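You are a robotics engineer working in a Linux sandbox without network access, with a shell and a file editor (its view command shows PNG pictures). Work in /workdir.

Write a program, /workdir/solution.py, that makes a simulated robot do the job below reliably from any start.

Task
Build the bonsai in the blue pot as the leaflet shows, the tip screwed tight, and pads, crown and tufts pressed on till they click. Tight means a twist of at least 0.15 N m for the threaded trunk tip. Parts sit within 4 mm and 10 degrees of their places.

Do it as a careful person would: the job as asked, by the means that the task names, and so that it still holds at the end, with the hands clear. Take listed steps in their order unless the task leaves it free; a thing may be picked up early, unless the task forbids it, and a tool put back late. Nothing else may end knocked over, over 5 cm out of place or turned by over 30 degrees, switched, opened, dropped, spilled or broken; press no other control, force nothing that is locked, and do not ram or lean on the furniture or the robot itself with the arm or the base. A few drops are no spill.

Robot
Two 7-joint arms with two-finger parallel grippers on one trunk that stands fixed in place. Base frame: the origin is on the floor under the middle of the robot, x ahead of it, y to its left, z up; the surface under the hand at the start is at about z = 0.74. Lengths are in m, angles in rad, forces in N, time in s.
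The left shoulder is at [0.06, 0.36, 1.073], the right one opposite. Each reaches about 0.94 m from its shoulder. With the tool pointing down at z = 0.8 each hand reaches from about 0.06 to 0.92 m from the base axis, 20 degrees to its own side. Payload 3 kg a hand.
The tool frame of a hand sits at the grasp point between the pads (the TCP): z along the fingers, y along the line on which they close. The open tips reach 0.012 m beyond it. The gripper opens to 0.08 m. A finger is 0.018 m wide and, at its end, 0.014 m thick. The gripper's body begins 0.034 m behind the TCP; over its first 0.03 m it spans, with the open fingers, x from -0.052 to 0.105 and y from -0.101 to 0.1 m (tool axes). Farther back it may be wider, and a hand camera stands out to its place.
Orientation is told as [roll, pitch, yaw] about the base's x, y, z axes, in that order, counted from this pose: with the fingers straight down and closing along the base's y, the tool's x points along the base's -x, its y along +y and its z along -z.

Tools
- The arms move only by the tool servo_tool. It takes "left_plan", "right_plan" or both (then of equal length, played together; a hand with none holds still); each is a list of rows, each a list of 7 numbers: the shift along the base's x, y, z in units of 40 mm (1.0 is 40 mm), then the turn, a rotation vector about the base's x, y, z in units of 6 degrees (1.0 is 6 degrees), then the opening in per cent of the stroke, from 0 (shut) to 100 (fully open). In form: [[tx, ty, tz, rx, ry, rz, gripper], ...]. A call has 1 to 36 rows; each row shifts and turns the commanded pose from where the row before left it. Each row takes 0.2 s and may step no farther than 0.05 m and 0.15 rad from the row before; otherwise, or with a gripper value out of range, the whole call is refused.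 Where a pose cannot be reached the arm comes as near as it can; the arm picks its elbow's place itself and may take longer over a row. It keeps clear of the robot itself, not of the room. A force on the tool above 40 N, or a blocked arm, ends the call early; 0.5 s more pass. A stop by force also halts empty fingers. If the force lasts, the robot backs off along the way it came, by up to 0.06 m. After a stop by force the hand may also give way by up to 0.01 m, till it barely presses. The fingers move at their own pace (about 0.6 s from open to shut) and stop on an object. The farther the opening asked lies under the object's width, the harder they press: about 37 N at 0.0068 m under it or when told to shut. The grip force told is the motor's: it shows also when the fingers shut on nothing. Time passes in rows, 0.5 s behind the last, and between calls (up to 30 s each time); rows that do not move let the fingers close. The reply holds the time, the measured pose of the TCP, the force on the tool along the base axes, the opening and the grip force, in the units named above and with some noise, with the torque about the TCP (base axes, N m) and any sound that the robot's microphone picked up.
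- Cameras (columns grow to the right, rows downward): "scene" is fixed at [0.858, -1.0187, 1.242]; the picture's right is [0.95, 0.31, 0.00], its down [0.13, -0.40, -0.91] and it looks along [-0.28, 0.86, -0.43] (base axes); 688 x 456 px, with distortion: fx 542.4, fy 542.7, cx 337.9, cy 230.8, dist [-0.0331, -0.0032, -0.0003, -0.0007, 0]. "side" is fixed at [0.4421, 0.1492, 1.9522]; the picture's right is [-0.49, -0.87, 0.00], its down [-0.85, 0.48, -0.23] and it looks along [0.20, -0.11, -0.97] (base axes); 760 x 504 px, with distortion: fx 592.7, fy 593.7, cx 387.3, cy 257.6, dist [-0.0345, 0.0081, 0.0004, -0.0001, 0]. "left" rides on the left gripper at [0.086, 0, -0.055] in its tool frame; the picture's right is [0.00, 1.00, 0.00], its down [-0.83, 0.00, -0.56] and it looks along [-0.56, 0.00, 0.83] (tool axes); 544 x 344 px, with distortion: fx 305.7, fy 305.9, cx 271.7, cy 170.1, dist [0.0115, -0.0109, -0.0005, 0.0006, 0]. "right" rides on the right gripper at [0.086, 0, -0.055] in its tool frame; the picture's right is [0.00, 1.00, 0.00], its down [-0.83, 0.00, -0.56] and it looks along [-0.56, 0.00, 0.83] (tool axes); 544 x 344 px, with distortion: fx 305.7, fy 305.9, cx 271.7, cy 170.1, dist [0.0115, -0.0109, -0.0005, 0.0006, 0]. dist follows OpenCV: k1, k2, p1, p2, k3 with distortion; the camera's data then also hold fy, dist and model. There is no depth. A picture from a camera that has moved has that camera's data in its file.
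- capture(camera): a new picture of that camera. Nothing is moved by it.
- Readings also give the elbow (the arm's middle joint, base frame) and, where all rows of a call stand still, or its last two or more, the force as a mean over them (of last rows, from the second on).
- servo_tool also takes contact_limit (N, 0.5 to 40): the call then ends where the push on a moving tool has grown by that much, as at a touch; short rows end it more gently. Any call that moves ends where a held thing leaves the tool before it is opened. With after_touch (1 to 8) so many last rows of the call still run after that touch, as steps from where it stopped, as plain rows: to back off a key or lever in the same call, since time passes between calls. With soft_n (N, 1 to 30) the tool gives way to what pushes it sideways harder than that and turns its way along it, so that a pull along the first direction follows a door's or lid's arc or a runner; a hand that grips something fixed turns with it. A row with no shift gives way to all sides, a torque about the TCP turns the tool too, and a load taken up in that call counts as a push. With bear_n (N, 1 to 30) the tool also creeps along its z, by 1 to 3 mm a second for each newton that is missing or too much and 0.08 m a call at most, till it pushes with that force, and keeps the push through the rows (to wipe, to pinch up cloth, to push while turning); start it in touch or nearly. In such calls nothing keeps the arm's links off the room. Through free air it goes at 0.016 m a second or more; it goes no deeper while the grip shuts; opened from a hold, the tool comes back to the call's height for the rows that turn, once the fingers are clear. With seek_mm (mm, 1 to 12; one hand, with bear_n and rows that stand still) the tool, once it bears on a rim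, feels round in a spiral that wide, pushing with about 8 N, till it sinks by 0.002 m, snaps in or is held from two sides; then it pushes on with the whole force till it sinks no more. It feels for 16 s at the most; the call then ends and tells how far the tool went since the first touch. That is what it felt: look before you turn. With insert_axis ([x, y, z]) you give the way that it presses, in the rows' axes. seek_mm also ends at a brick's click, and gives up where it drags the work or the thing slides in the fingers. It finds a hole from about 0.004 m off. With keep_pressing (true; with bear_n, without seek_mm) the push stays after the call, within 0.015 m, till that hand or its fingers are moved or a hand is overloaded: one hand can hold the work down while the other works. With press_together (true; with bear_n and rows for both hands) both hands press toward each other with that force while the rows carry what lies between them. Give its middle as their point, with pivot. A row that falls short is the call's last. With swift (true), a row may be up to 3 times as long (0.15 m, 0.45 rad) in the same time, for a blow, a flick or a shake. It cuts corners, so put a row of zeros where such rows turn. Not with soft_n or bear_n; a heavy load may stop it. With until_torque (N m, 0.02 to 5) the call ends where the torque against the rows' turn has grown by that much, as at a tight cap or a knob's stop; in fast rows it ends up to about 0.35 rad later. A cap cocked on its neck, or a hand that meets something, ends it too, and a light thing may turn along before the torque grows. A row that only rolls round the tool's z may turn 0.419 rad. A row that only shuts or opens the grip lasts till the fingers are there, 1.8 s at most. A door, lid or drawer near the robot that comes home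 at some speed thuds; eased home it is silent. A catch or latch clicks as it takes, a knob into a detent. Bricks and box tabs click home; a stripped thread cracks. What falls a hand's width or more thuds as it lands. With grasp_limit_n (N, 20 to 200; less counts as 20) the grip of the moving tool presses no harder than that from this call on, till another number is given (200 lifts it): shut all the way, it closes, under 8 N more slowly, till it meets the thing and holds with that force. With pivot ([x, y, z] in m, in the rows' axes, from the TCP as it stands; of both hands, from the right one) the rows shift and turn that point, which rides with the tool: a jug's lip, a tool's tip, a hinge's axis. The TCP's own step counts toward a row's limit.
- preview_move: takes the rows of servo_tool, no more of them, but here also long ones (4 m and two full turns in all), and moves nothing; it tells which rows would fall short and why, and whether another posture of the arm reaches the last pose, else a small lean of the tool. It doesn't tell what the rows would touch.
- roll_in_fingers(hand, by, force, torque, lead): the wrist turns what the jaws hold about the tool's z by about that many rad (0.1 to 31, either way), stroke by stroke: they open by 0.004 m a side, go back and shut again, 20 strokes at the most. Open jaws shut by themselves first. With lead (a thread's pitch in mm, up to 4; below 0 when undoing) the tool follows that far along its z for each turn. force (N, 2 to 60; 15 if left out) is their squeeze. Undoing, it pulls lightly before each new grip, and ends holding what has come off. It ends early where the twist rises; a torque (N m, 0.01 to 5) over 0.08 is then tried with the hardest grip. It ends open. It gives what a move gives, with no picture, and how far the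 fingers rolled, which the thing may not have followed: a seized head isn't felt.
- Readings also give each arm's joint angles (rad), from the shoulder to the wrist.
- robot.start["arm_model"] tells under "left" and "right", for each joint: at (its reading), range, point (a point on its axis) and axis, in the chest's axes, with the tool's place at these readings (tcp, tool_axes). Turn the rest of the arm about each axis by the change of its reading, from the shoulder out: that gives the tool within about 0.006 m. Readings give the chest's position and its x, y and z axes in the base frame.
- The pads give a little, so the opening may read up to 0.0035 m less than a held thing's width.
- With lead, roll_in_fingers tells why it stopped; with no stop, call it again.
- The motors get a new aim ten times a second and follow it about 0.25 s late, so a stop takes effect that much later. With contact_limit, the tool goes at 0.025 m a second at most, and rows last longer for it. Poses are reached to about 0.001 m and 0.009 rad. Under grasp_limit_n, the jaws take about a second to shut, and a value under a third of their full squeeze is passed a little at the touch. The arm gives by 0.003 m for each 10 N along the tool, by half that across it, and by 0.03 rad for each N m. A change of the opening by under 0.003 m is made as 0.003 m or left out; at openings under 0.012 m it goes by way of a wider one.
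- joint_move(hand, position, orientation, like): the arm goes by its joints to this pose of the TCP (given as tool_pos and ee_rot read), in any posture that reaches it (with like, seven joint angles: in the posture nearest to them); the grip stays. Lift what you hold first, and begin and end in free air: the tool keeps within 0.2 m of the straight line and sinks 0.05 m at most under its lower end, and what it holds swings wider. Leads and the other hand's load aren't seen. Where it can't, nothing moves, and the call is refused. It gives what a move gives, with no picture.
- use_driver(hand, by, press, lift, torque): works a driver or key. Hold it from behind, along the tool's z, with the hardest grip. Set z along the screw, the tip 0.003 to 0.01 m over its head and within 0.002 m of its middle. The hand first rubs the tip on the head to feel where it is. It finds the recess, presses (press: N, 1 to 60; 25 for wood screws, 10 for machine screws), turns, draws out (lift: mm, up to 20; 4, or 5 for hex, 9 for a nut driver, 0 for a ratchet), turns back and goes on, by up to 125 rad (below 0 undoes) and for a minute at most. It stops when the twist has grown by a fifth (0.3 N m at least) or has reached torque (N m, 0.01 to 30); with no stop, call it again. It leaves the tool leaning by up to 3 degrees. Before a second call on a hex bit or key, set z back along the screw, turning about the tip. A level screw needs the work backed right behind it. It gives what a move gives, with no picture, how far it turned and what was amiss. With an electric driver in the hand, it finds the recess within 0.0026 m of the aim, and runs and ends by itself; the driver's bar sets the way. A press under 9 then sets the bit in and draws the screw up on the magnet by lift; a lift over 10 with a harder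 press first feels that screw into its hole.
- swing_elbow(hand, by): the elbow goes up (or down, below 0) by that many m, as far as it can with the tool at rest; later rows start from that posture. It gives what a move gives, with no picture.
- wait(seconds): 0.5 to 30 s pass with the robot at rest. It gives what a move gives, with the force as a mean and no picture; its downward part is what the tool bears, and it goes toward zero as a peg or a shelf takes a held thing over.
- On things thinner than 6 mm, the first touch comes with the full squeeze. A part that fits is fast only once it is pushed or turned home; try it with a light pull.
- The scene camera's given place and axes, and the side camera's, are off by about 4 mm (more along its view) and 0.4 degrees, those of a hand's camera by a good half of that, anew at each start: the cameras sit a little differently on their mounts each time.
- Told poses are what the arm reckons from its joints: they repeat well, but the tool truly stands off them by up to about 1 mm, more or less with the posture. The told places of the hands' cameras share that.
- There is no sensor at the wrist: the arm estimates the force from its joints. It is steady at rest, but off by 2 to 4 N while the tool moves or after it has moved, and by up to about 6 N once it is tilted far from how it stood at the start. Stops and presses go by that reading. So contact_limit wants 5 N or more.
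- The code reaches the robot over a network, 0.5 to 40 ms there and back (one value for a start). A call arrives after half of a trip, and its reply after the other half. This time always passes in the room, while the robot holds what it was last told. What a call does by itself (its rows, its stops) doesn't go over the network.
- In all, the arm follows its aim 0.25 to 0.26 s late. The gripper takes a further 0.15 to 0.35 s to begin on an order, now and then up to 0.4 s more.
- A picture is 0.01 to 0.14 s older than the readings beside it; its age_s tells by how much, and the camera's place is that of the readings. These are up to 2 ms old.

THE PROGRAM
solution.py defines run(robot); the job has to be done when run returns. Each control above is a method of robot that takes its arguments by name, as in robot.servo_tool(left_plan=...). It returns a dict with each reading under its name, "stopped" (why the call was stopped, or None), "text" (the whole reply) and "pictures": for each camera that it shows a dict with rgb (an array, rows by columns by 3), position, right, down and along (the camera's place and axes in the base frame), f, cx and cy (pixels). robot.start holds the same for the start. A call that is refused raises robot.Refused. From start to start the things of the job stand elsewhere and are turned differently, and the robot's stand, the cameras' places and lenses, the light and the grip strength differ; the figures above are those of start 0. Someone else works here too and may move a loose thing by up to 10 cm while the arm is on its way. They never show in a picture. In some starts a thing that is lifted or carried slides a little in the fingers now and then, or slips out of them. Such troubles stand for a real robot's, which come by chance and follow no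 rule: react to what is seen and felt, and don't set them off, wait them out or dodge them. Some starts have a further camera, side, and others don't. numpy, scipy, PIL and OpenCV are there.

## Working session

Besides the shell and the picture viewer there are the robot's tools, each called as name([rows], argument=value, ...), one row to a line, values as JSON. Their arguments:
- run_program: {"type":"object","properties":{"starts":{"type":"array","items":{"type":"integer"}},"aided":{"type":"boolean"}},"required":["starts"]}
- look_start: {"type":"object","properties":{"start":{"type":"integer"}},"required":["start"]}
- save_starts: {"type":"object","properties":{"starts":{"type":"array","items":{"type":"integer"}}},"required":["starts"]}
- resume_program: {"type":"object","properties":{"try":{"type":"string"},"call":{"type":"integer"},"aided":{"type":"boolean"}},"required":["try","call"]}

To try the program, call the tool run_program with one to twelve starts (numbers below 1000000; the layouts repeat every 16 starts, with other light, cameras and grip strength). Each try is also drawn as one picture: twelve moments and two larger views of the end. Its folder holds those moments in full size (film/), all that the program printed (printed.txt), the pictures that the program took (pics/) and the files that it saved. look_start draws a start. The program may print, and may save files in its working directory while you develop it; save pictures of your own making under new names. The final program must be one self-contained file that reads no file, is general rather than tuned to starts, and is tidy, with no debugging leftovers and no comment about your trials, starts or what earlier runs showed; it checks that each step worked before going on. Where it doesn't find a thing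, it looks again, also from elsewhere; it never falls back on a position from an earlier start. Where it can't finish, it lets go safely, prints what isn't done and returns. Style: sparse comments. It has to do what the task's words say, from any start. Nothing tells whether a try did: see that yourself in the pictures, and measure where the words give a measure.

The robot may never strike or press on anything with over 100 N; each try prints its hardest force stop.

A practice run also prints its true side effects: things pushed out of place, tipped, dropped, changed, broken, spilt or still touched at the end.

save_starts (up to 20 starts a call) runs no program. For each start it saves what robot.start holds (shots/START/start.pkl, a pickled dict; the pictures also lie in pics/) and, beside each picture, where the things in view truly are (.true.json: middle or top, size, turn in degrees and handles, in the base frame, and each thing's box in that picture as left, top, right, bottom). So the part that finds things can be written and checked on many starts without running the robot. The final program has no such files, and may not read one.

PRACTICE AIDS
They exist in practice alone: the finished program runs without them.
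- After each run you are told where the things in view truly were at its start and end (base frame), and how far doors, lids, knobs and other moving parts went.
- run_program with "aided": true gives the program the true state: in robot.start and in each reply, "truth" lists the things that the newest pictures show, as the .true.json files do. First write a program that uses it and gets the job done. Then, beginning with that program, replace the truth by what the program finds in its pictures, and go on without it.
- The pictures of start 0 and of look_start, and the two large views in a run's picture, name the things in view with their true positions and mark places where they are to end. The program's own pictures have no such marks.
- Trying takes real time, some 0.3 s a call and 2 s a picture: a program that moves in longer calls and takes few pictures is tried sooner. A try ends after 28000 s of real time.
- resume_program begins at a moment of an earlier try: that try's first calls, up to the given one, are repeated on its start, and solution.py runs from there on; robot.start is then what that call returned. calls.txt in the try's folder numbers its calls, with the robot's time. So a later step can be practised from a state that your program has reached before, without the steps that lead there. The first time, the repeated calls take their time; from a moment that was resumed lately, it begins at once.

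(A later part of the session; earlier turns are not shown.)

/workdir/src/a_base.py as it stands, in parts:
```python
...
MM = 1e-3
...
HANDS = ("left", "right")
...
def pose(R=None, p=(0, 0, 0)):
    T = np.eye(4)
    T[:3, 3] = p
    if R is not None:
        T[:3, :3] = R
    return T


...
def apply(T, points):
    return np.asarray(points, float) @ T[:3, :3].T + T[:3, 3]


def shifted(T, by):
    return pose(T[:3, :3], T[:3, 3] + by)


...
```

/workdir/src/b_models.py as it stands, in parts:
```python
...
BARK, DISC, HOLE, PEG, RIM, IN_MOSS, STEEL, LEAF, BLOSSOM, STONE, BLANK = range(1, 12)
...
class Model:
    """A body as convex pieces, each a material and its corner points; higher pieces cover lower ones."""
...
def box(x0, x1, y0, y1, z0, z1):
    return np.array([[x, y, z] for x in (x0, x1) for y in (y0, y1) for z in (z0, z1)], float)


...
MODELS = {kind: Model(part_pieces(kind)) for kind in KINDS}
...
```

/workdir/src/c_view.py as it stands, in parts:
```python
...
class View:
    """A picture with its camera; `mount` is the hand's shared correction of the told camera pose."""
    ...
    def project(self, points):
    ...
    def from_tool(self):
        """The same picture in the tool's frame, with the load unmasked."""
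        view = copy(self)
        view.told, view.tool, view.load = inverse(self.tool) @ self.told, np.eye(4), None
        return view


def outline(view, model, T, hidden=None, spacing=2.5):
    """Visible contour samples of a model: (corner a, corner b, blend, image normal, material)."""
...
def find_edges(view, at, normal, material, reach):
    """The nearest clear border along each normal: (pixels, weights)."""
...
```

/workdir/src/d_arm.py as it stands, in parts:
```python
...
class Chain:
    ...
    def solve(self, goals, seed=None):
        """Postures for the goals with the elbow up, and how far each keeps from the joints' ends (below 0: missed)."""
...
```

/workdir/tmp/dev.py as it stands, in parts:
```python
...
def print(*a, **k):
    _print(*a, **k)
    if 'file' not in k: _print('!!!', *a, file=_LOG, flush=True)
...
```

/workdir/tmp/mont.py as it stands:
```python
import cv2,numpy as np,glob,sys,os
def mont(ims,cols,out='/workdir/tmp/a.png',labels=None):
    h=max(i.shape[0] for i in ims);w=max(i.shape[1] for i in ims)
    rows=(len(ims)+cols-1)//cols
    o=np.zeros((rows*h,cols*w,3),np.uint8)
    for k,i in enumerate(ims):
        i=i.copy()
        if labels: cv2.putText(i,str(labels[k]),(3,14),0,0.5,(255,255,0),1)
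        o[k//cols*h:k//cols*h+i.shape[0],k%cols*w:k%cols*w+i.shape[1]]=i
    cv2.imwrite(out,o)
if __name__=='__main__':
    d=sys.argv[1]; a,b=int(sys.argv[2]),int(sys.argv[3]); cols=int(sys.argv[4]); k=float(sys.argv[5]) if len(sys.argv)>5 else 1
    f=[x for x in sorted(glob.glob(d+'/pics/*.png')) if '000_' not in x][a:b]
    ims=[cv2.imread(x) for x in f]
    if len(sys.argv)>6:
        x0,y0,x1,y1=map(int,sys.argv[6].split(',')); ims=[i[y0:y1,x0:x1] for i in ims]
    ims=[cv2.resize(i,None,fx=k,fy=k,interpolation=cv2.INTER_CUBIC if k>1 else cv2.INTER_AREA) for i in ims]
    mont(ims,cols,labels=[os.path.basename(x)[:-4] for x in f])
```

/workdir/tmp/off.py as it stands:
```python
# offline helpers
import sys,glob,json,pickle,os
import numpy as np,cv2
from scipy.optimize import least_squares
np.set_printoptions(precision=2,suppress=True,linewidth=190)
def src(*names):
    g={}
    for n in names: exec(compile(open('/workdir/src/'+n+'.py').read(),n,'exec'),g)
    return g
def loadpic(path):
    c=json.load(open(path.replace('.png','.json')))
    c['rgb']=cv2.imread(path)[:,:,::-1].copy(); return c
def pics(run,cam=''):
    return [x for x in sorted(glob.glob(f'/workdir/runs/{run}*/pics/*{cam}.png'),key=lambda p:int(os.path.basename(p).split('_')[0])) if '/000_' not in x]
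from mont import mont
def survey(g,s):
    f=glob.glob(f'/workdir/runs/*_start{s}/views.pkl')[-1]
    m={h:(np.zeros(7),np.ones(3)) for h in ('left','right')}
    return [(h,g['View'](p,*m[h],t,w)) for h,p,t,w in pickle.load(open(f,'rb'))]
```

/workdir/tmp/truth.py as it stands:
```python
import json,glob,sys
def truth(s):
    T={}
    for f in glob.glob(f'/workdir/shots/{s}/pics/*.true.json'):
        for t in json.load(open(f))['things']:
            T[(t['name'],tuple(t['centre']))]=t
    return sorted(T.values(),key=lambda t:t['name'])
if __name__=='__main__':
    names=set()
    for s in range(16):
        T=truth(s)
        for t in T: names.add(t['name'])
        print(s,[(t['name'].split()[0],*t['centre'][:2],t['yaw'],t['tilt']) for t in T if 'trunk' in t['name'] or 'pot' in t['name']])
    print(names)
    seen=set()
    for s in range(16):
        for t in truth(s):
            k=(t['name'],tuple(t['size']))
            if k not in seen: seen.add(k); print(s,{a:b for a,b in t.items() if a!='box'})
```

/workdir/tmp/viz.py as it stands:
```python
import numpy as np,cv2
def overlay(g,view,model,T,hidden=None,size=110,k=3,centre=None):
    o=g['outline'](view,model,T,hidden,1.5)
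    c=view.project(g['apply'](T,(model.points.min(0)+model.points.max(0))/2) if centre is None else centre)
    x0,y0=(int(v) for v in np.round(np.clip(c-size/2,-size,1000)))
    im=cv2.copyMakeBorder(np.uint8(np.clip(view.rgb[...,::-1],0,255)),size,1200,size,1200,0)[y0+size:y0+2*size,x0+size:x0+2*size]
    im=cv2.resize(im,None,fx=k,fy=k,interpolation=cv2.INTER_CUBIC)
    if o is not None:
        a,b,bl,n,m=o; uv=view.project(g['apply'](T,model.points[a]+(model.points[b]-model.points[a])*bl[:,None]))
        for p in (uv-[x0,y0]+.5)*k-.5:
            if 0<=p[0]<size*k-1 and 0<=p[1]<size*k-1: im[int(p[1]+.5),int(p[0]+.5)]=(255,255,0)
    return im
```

View /workdir/tmp/a.png

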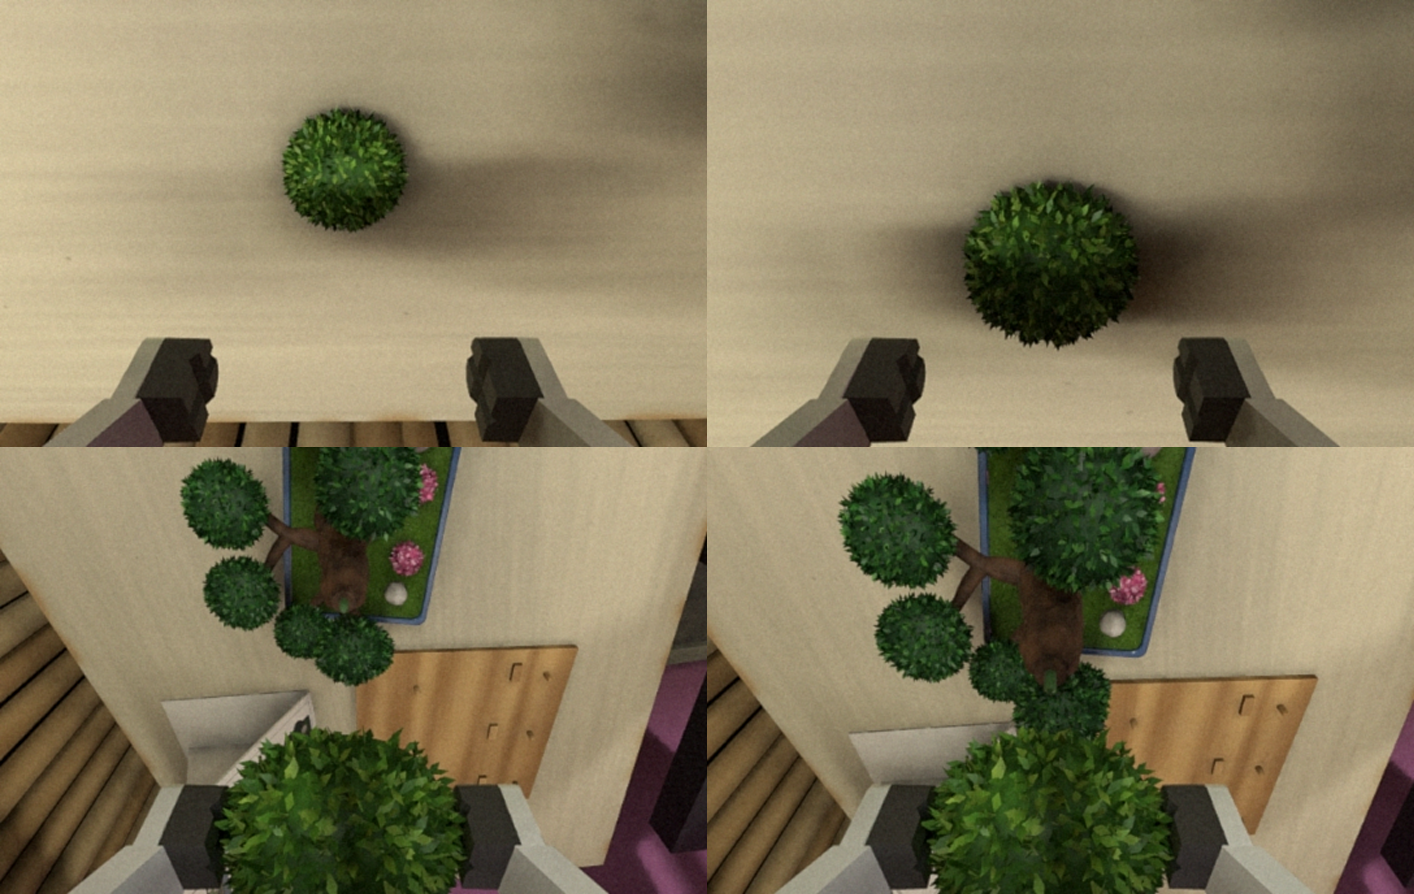

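View /workdir/runs/029_start1/film.png

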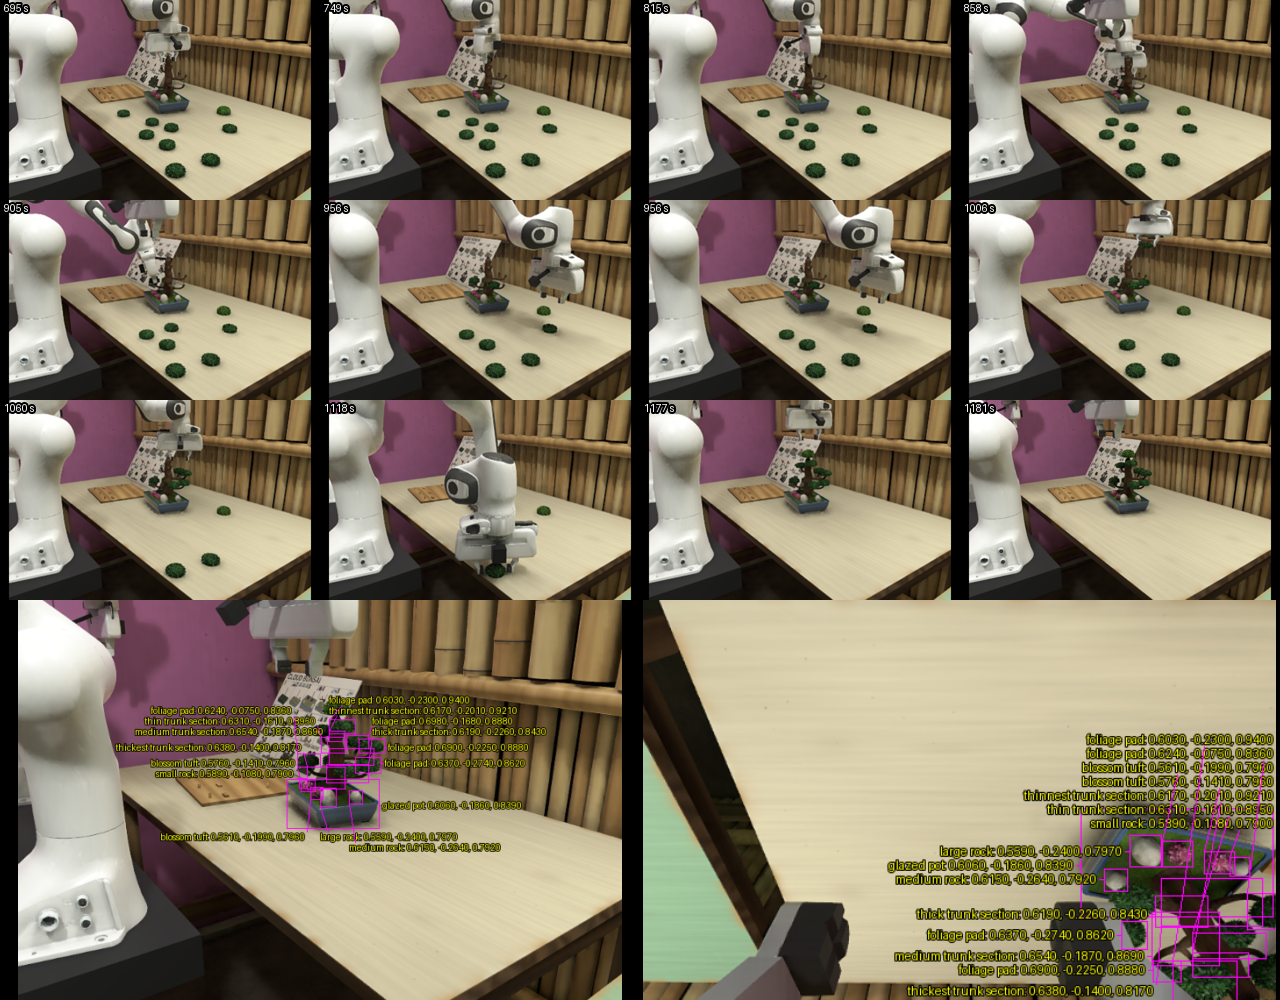

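```bash
cd /workdir/tmp; cat > c4.py <<'E'
from off import *
from viz import overlay
g=src('a_base','b_models','c_view'); globals().update(g)
def views(run):
    D=pickle.load(open(glob.glob(f'/workdir/runs/{run}*/dev.pkl')[-1],'rb')); P=pics(run); V={}
    for n,(h,meta,mount,gain,tool,width,load) in D['views'].items():
        V[n]=(h,dict(meta),mount,gain,tool,width,load)
    P=P[len(P)-len(V):]
    def get(n):
        h,meta,*rest=V[n]; meta['rgb']=cv2.imread(P[n-1])[:,:,::-1]; return View(meta,*rest)
    return get,D['fits']
if __name__=='__main__':
  get,fits=views('029')
  tag,ns,pts,pieces,start,T=fits[-1]
  m=Model.__new__(Model); m.points,m.pieces=pts.astype(float),pieces
  ims=[]
  for n in ns:
    v=get(n); c=apply(T,[0,0,.025])
    ims+=[overlay(g,v,m,T,None,80,6,c),overlay(g,v,m,shifted(T,[1,0,0]),None,80,6,c)]
  get,fits=views('024')
  for tag,ns,pts,pieces,start,T in fits:
    if tag in('part','hold') and ns[-1] in(78,79):
      m.points,m.pieces=pts.astype(float),pieces
      for n in ns:
        v=get(n)
        if tag=='hold': v=v.from_tool()
        ims.append(overlay(g,v,m,T,None,120,4))
  v=get(81); m=MODELS['tip']; T=pose(None,[.6251,-.1805,.7411+.1875+.006]); ims.append(overlay(g,v,m,T,None,120,4))
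  mont(ims,4)
E
python3 c4.py; python3 - <<'E'
from truth import truth
for s in range(16):
    print(s,[(t['name'],t['centre'],t['size'],t['yaw'],t['tilt']) for t in truth(s) if 'crown' in t['name'] or 'tip' in t['name']])
E
```

```text
0 []
1 []
2 []
3 []
4 []
5 []
6 []
7 []
8 []
9 []
10 []
11 []
12 []
13 []
14 []
15 []
```

View /workdir/tmp/a.png

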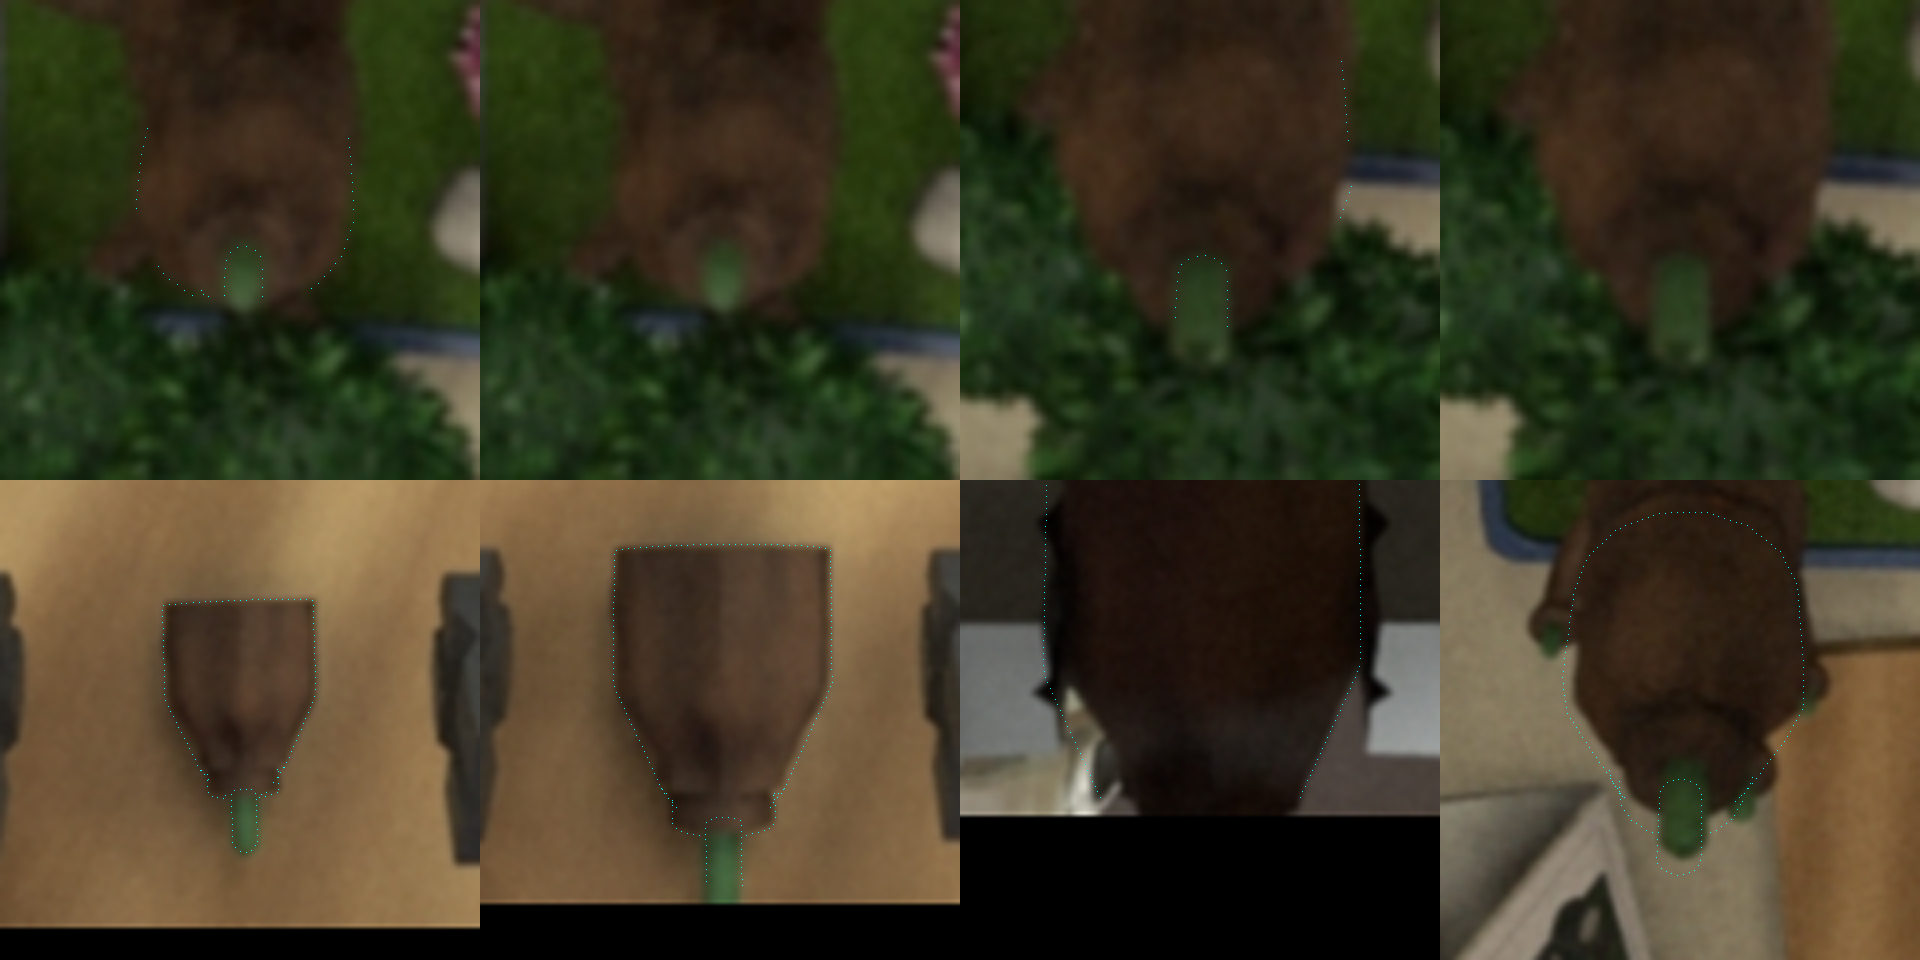

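```bash
cd /workdir/tmp; grep -h "mounts" ../runs/02[0-4]*/log.txt | cut -c1-200 | awk '!s[$0]++' | sed 's/array//g; s/  */ /g' | cut -d']' -f2- | uniq | head -24; cat > c5.py <<'E'
from c4 import *
ims=[]
for run,n in (('022_start49',1),('022_start50',8),('024',25)):
    get,fits=views(run); v=get(n)
    for s in (-1,1):
        c=v.project(apply(v.tool,[0,s*(v.width/2+.008),0.0])).astype(int)
        x0,y0=c[0]-50,344-100
        im=cv2.resize(np.uint8(v.rgb[y0:,x0:x0+100,::-1].clip(0,255)),None,fx=6,fy=6,interpolation=cv2.INTER_CUBIC)
        im=np.uint8(255*(im/255)**.6)
        for p in v.project(apply(v.tool,box(-9,9,s*v.width/2/MM,s*(v.width/2/MM+14),-10,12)*MM)):
            cv2.circle(im,tuple(((p-[x0,y0]+.5)*6).astype(int)),3,(0,0,255),-1)
        ims.append(im)
mont(ims[::2]+ims[1::2],3)
E
python3 c5.py
```

```text
 pot [590.9 15.1 742.5] z[-0.0, -0.0, 1.0] h-88.8 mounts [([ -0.1, 0.3, 0.4, -13. , 1.5, 0.3, 1.1]), ([ 3.5, 1.8, -0.9, 1.3, -3. , 1.3, -2.2])]
 pot [695.1 19.1 739.9] z[0.0, 0.0, 1.0] h-89.9 mounts [([-1.5, 1.9, 4.3, 3.8, -0.5, 4.6, -6. ]), ([ 1.2, -1.1, 0.7, -5.1, 10.8, -0. , 2.3])]
 pot [695. 19.4 739.8] z[0.0, 0.0, 1.0] h-90.0 mounts [([-1.5, 1.9, 4.3, 3.8, -0.5, 4.6, -6. ]), ([ 1.2, -1.1, 0.7, -5.1, 10.8, -0. , 2.3])]
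 pot [695. 19.4 740. ] z[0.0, 0.0, 1.0] h-90.1 mounts [([-1.5, 1.9, 4.3, 3.8, -0.5, 4.6, -6. ]), ([ 1.2, -1.1, 0.7, -5.1, 10.8, -0. , 2.3])]
 pot [695.1 19.3 740.1] z[0.0, 0.0, 1.0] h-90.0 mounts [([-1.5, 1.9, 4.3, 3.8, -0.5, 4.6, -6. ]), ([ 1.2, -1.1, 0.7, -5.1, 10.8, -0. , 2.3])]
 pot [695.1 19.5 739.8] z[0.0, 0.0, 1.0] h-90.0 mounts [([-1.5, 1.9, 4.3, 3.8, -0.5, 4.6, -6. ]), ([ 1.2, -1.1, 0.7, -5.1, 10.8, -0. , 2.3])]
 pot [590.7 15.1 742.8] z[-0.0, -0.0, 1.0] h-88.9 mounts [([ 0.1, 1.2, -1. , -10.3, 0.3, 0.8, 3.5]), ([ 3.5, 1.9, -0.9, 1.9, -3.2, 1.4, -2.7])]
 pot [591.7 16.4 743.1] z[-0.0, -0.0, 1.0] h-89.3 mounts [([ 0.1, 1.2, -1. , -10.3, 0.3, 0.8, 3.5]), ([ 3.5, 1.9, -0.9, 1.9, -3.2, 1.4, -2.7])]
 pot [591.9 16.5 743.2] z[-0.0, -0.0, 1.0] h-89.3 mounts [([ 0.1, 1.2, -1. , -10.3, 0.3, 0.8, 3.5]), ([ 3.5, 1.9, -0.9, 1.9, -3.2, 1.4, -2.7])]
 pot [591.8 16.5 743. ] z[-0.0, -0.0, 1.0] h-89.3 mounts [([ 0.1, 1.2, -1. , -10.3, 0.3, 0.8, 3.5]), ([ 3.5, 1.9, -0.9, 1.9, -3.2, 1.4, -2.7])]
 pot [591.7 16.8 743.6] z[-0.0, -0.0, 1.0] h-89.3 mounts [([ 0.1, 1.2, -1. , -10.3, 0.3, 0.8, 3.5]), ([ 3.5, 1.9, -0.9, 1.9, -3.2, 1.4, -2.7])]
 pot [ 608.1 -198. 740.2] z[-0.0, -0.0, 1.0] h-111.8 mounts [([ 2.3, 1.2, 3.5, -0.3, 1.3, -2. , -6.2]), ([-0.7, -0.5, 2.3, -0.8, 6. , 3. , 4.6])]
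 pot [698.5 -33.2 740.6] z[-0.0, 0.0, 1.0] h-91.7 mounts [([-2.6, -0. , 2.3, -1.3, 4.4, 0.9, -7.6]), ([ 0.9, 0.7, -2.6, -1. , 1.8, 2.8, 1.6])]
 pot [745.2 70.1 740.7] z[-0.0, -0.0, 1.0] h-90.0 mounts [([ 0.1, -0.6, 1.1, -5.1, 2.5, -5.5, 2.3]), ([ 1.4, 1. , -2.7, 3.6, -1.9, 3.9, -3.6])]
 pot [663.5 -81.2 741.6] z[-0.0, 0.0, 1.0] h-170.9 mounts [([ 0.5, 0.2, -0.9, -4.2, -1.7, -1. , -0. ]), ([ 2.1, 2.3, 1. , 5. , -1.7, 4.2, 1.4])]
 pot [736.9 109. 741.3] z[-0.0, 0.0, 1.0] h110.1 mounts [([ 0.3, 0.9, -2.2, 0.2, 0.8, -0.6, -0.9]), ([ 1.6, -2.6, 2.8, -6.2, 3.7, -3.5, 5.2])]
 pot [591.5 -21.5 741.1] z[-0.0, -0.0, 1.0] h-82.0 mounts [([-0.8, -0.5, -4.3, 0.8, 2.2, -2.1, 1.8]), ([-2.1, 0.6, -2.2, 2. , 6.1, 6.5, 1.1])]
 pot [632.8 -80.4 746.5] z[-0.0, 0.0, 1.0] h169.3 mounts [([-0.7, 0.5, -9.5, 0.9, 0.2, -3.2, -2.9]), ([-1.9, 2.5, -6.8, 4.9, -3.4, 2.9, 2. ])]
 pot [645.5 20.2 741. ] z[-0.0, 0.0, 1.0] h-90.0 mounts [([ 1.1, -1.4, -2.2, -5.3, 0.7, -2.2, -0.9]), ([ 0.5, 2.6, 3.7, 1.6, -3. , -3.4, -4. ])]
 pot [763.6 72.1 740.4] z[0.0, -0.0, 1.0] h10.7 mounts [([-1.7, -0.6, 0. , -3.7, 2.8, 0. , 0.4]), ([-2. , 1.7, -2.9, -5.6, 0.6, 2.4, 3.9])]
 pot [751.2 -43. 739.1] z[0.0, 0.0, 1.0] h22.9 mounts [([ 0.1, 2. , -2.9, -1.8, -1.6, -1.9, 0.8]), ([-1.2, 0.5, -0.2, -0.6, 5.6, -2.8, -0.3])]
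 pot [729.1 74.1 740.2] z[-0.0, 0.0, 1.0] h178.0 mounts [([-0.6, -0.4, 0.2, -1.9, -1.5, -1.1, 0.4]), ([ 1.6, -0.1, -1.4, 2.5, 3.8, 2.8, -0.5])]
 pot [644.9 19.6 740.9] z[-0.0, -0.0, 1.0] h-90.1 mounts [([ 1.2, -1. , 3.5, 1.9, -1.3, 3. , 2.6]), ([-1.5, 0.2, 1. , -0.3, -8.8, 0.8, 1.5])]
 pot [645.7 20.6 739.4] z[-0.0, -0.0, 1.0] h-90.0 mounts [([ 0.1, -2.8, -3.5, -2.9, 6.9, 2.1, -4.7]), ([-0.5, 0.4, 1. , -2.4, 3.7, 0.8, -1. ])]
```

View /workdir/tmp/a.png

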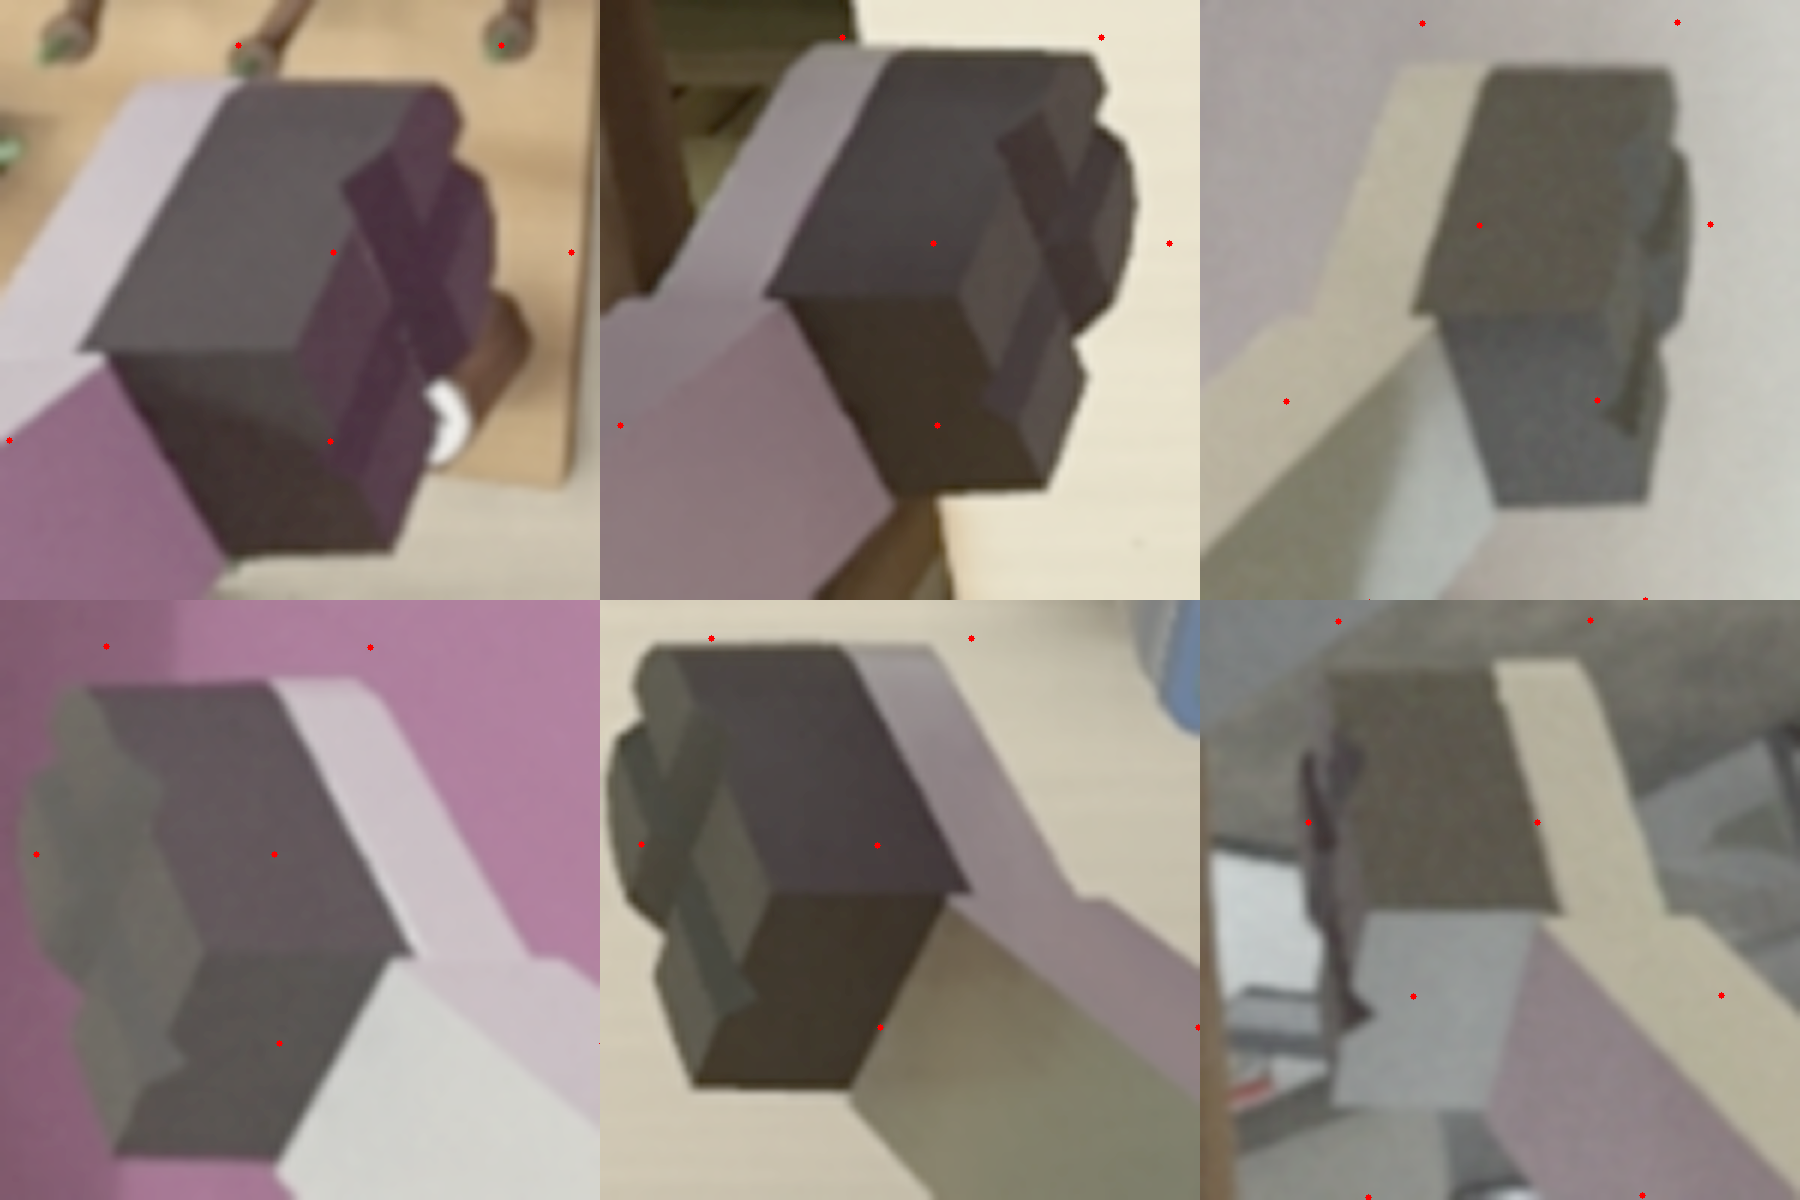

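```bash
cd /workdir/tmp; python3 - <<'E'
from truth import truth
print([[t['centre'][2] for t in truth(s) if 'pot' in t['name']] for s in range(16)])
E
cat > c6.py <<'E'
from c4 import *
def fmodel(p,width):
    a,c,b,y1,y2=p; pieces=[]; w=width/2/MM
    for s in (-1,1):
        pts=np.array([[a,1,c],[a,y1,c],[a,y1,-b],[a,1,-b],[-a,1,-b],[-a,y2,-b]],float); pts[:,1]=s*(pts[:,1]+w)
        pieces+=[(BARK,pts),(BLANK,box(-10,10,s*(w-2),s*(w+2.5),-10,11))]
    return Model(pieces)
RUNS=['021_start3','021_start7','023_start63','024','020']+[f'022_start{s}' for s in (49,50,52,53,54,56,58,59,60,61,62)]
if __name__=='__main__':
  cams=[]
  for run in RUNS:
    D=pickle.load(open(glob.glob(f'/workdir/runs/{run}*/dev.pkl')[-1],'rb'))['views']; get,_=views(run)
    m={}
    for l in open(glob.glob(f'/workdir/runs/{run}*/log.txt')[-1]):
        if 'mounts' in l: m=dict(zip(HANDS,eval(l.split('mounts')[1],{'array':np.array}))); break
    for h in HANDS:
        vs=[get(n).from_tool() for n in D if D[n][0]==h and n<=20][1::2]
        for v in vs: v.mount=m[h]*1e-3
        cams.append((run,h,vs))
  def res(p,told,reach,fixed=None):
    out=[]
    for run,h,vs in cams:
      for v in vs:
        keep=v.mount
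        if told: v.mount=np.zeros(7)
        M=fmodel(p,v.width); a,b,bl,n,mat=outline(v,M,np.eye(4))
        def at(q):
            P=fmodel(q,v.width).points; return v.project(P[a]+(P[b]-P[a])*bl[:,None])
        u=at(p); e,w=find_edges(v,u,n,mat,reach)
        J=np.stack([((at(p+d)-u)*n).sum(1)/.01 for d in np.eye(5)*.01],1)
        out.append((J,((u-e)*n).sum(1),w)); v.mount=keep
    return [np.concatenate(x) for x in zip(*out)]
  for told in (0,1):
    p=np.array([8.75,9,9,10.2,9.])
    for reach in (10,8,6,6) if not told else (12,12,12,12):
        J,m,w=res(p,told,reach); W=w/(1+(m/(2 if not told else 8))**2)
        p=p-np.linalg.solve((J.T*W)@J+np.diag([1e6,1,1,1,1]),(J.T*W)@m)
        print(told,p,np.median(np.abs(m[w>.2])),(w>.2).mean())
    if not told: pp=p
  ims=[overlay(g,v,fmodel(pp,v.width),np.eye(4),None,80,4,[0,s*(v.width/2+.006),0]) for run,h,vs in cams[:12] for v in vs[1:2] for s in (-1,1)]
  mont(ims,6)
E
python3 c6.py
```

```text
[[0.839], [0.839], [0.839], [0.839], [0.839], [0.839], [0.839], [0.839], [0.839], [0.839], [0.839], [0.839], [0.839], [0.839], [0.839], [0.839]]
0 [8.75 9.08 8.42 9.78 7.11] 2.5326653041657474 0.7292989503693145
0 [8.75 9.14 7.41 9.58 7.69] 2.0121609951987023 0.790783829455349
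0 [8.75 9.19 6.95 9.49 7.84] 1.6732748912298878 0.8152389778895803
0 [8.75 9.2  6.54 9.45 8.05] 1.6758761589095061 0.8746885731600565
1 [8.75 9.45 8.1  9.96 9.11] 4.018882183218825 0.756720248547886
1 [8.75 9.64 7.49 9.79 8.79] 4.080098213932866 0.7876974789915966
1 [8.75 9.73 6.76 9.69 8.76] 4.196542658378277 0.8246706429835485
1 [8.75 9.77 6.19 9.61 8.52] 4.4451444320695295 0.8576704920195225
```

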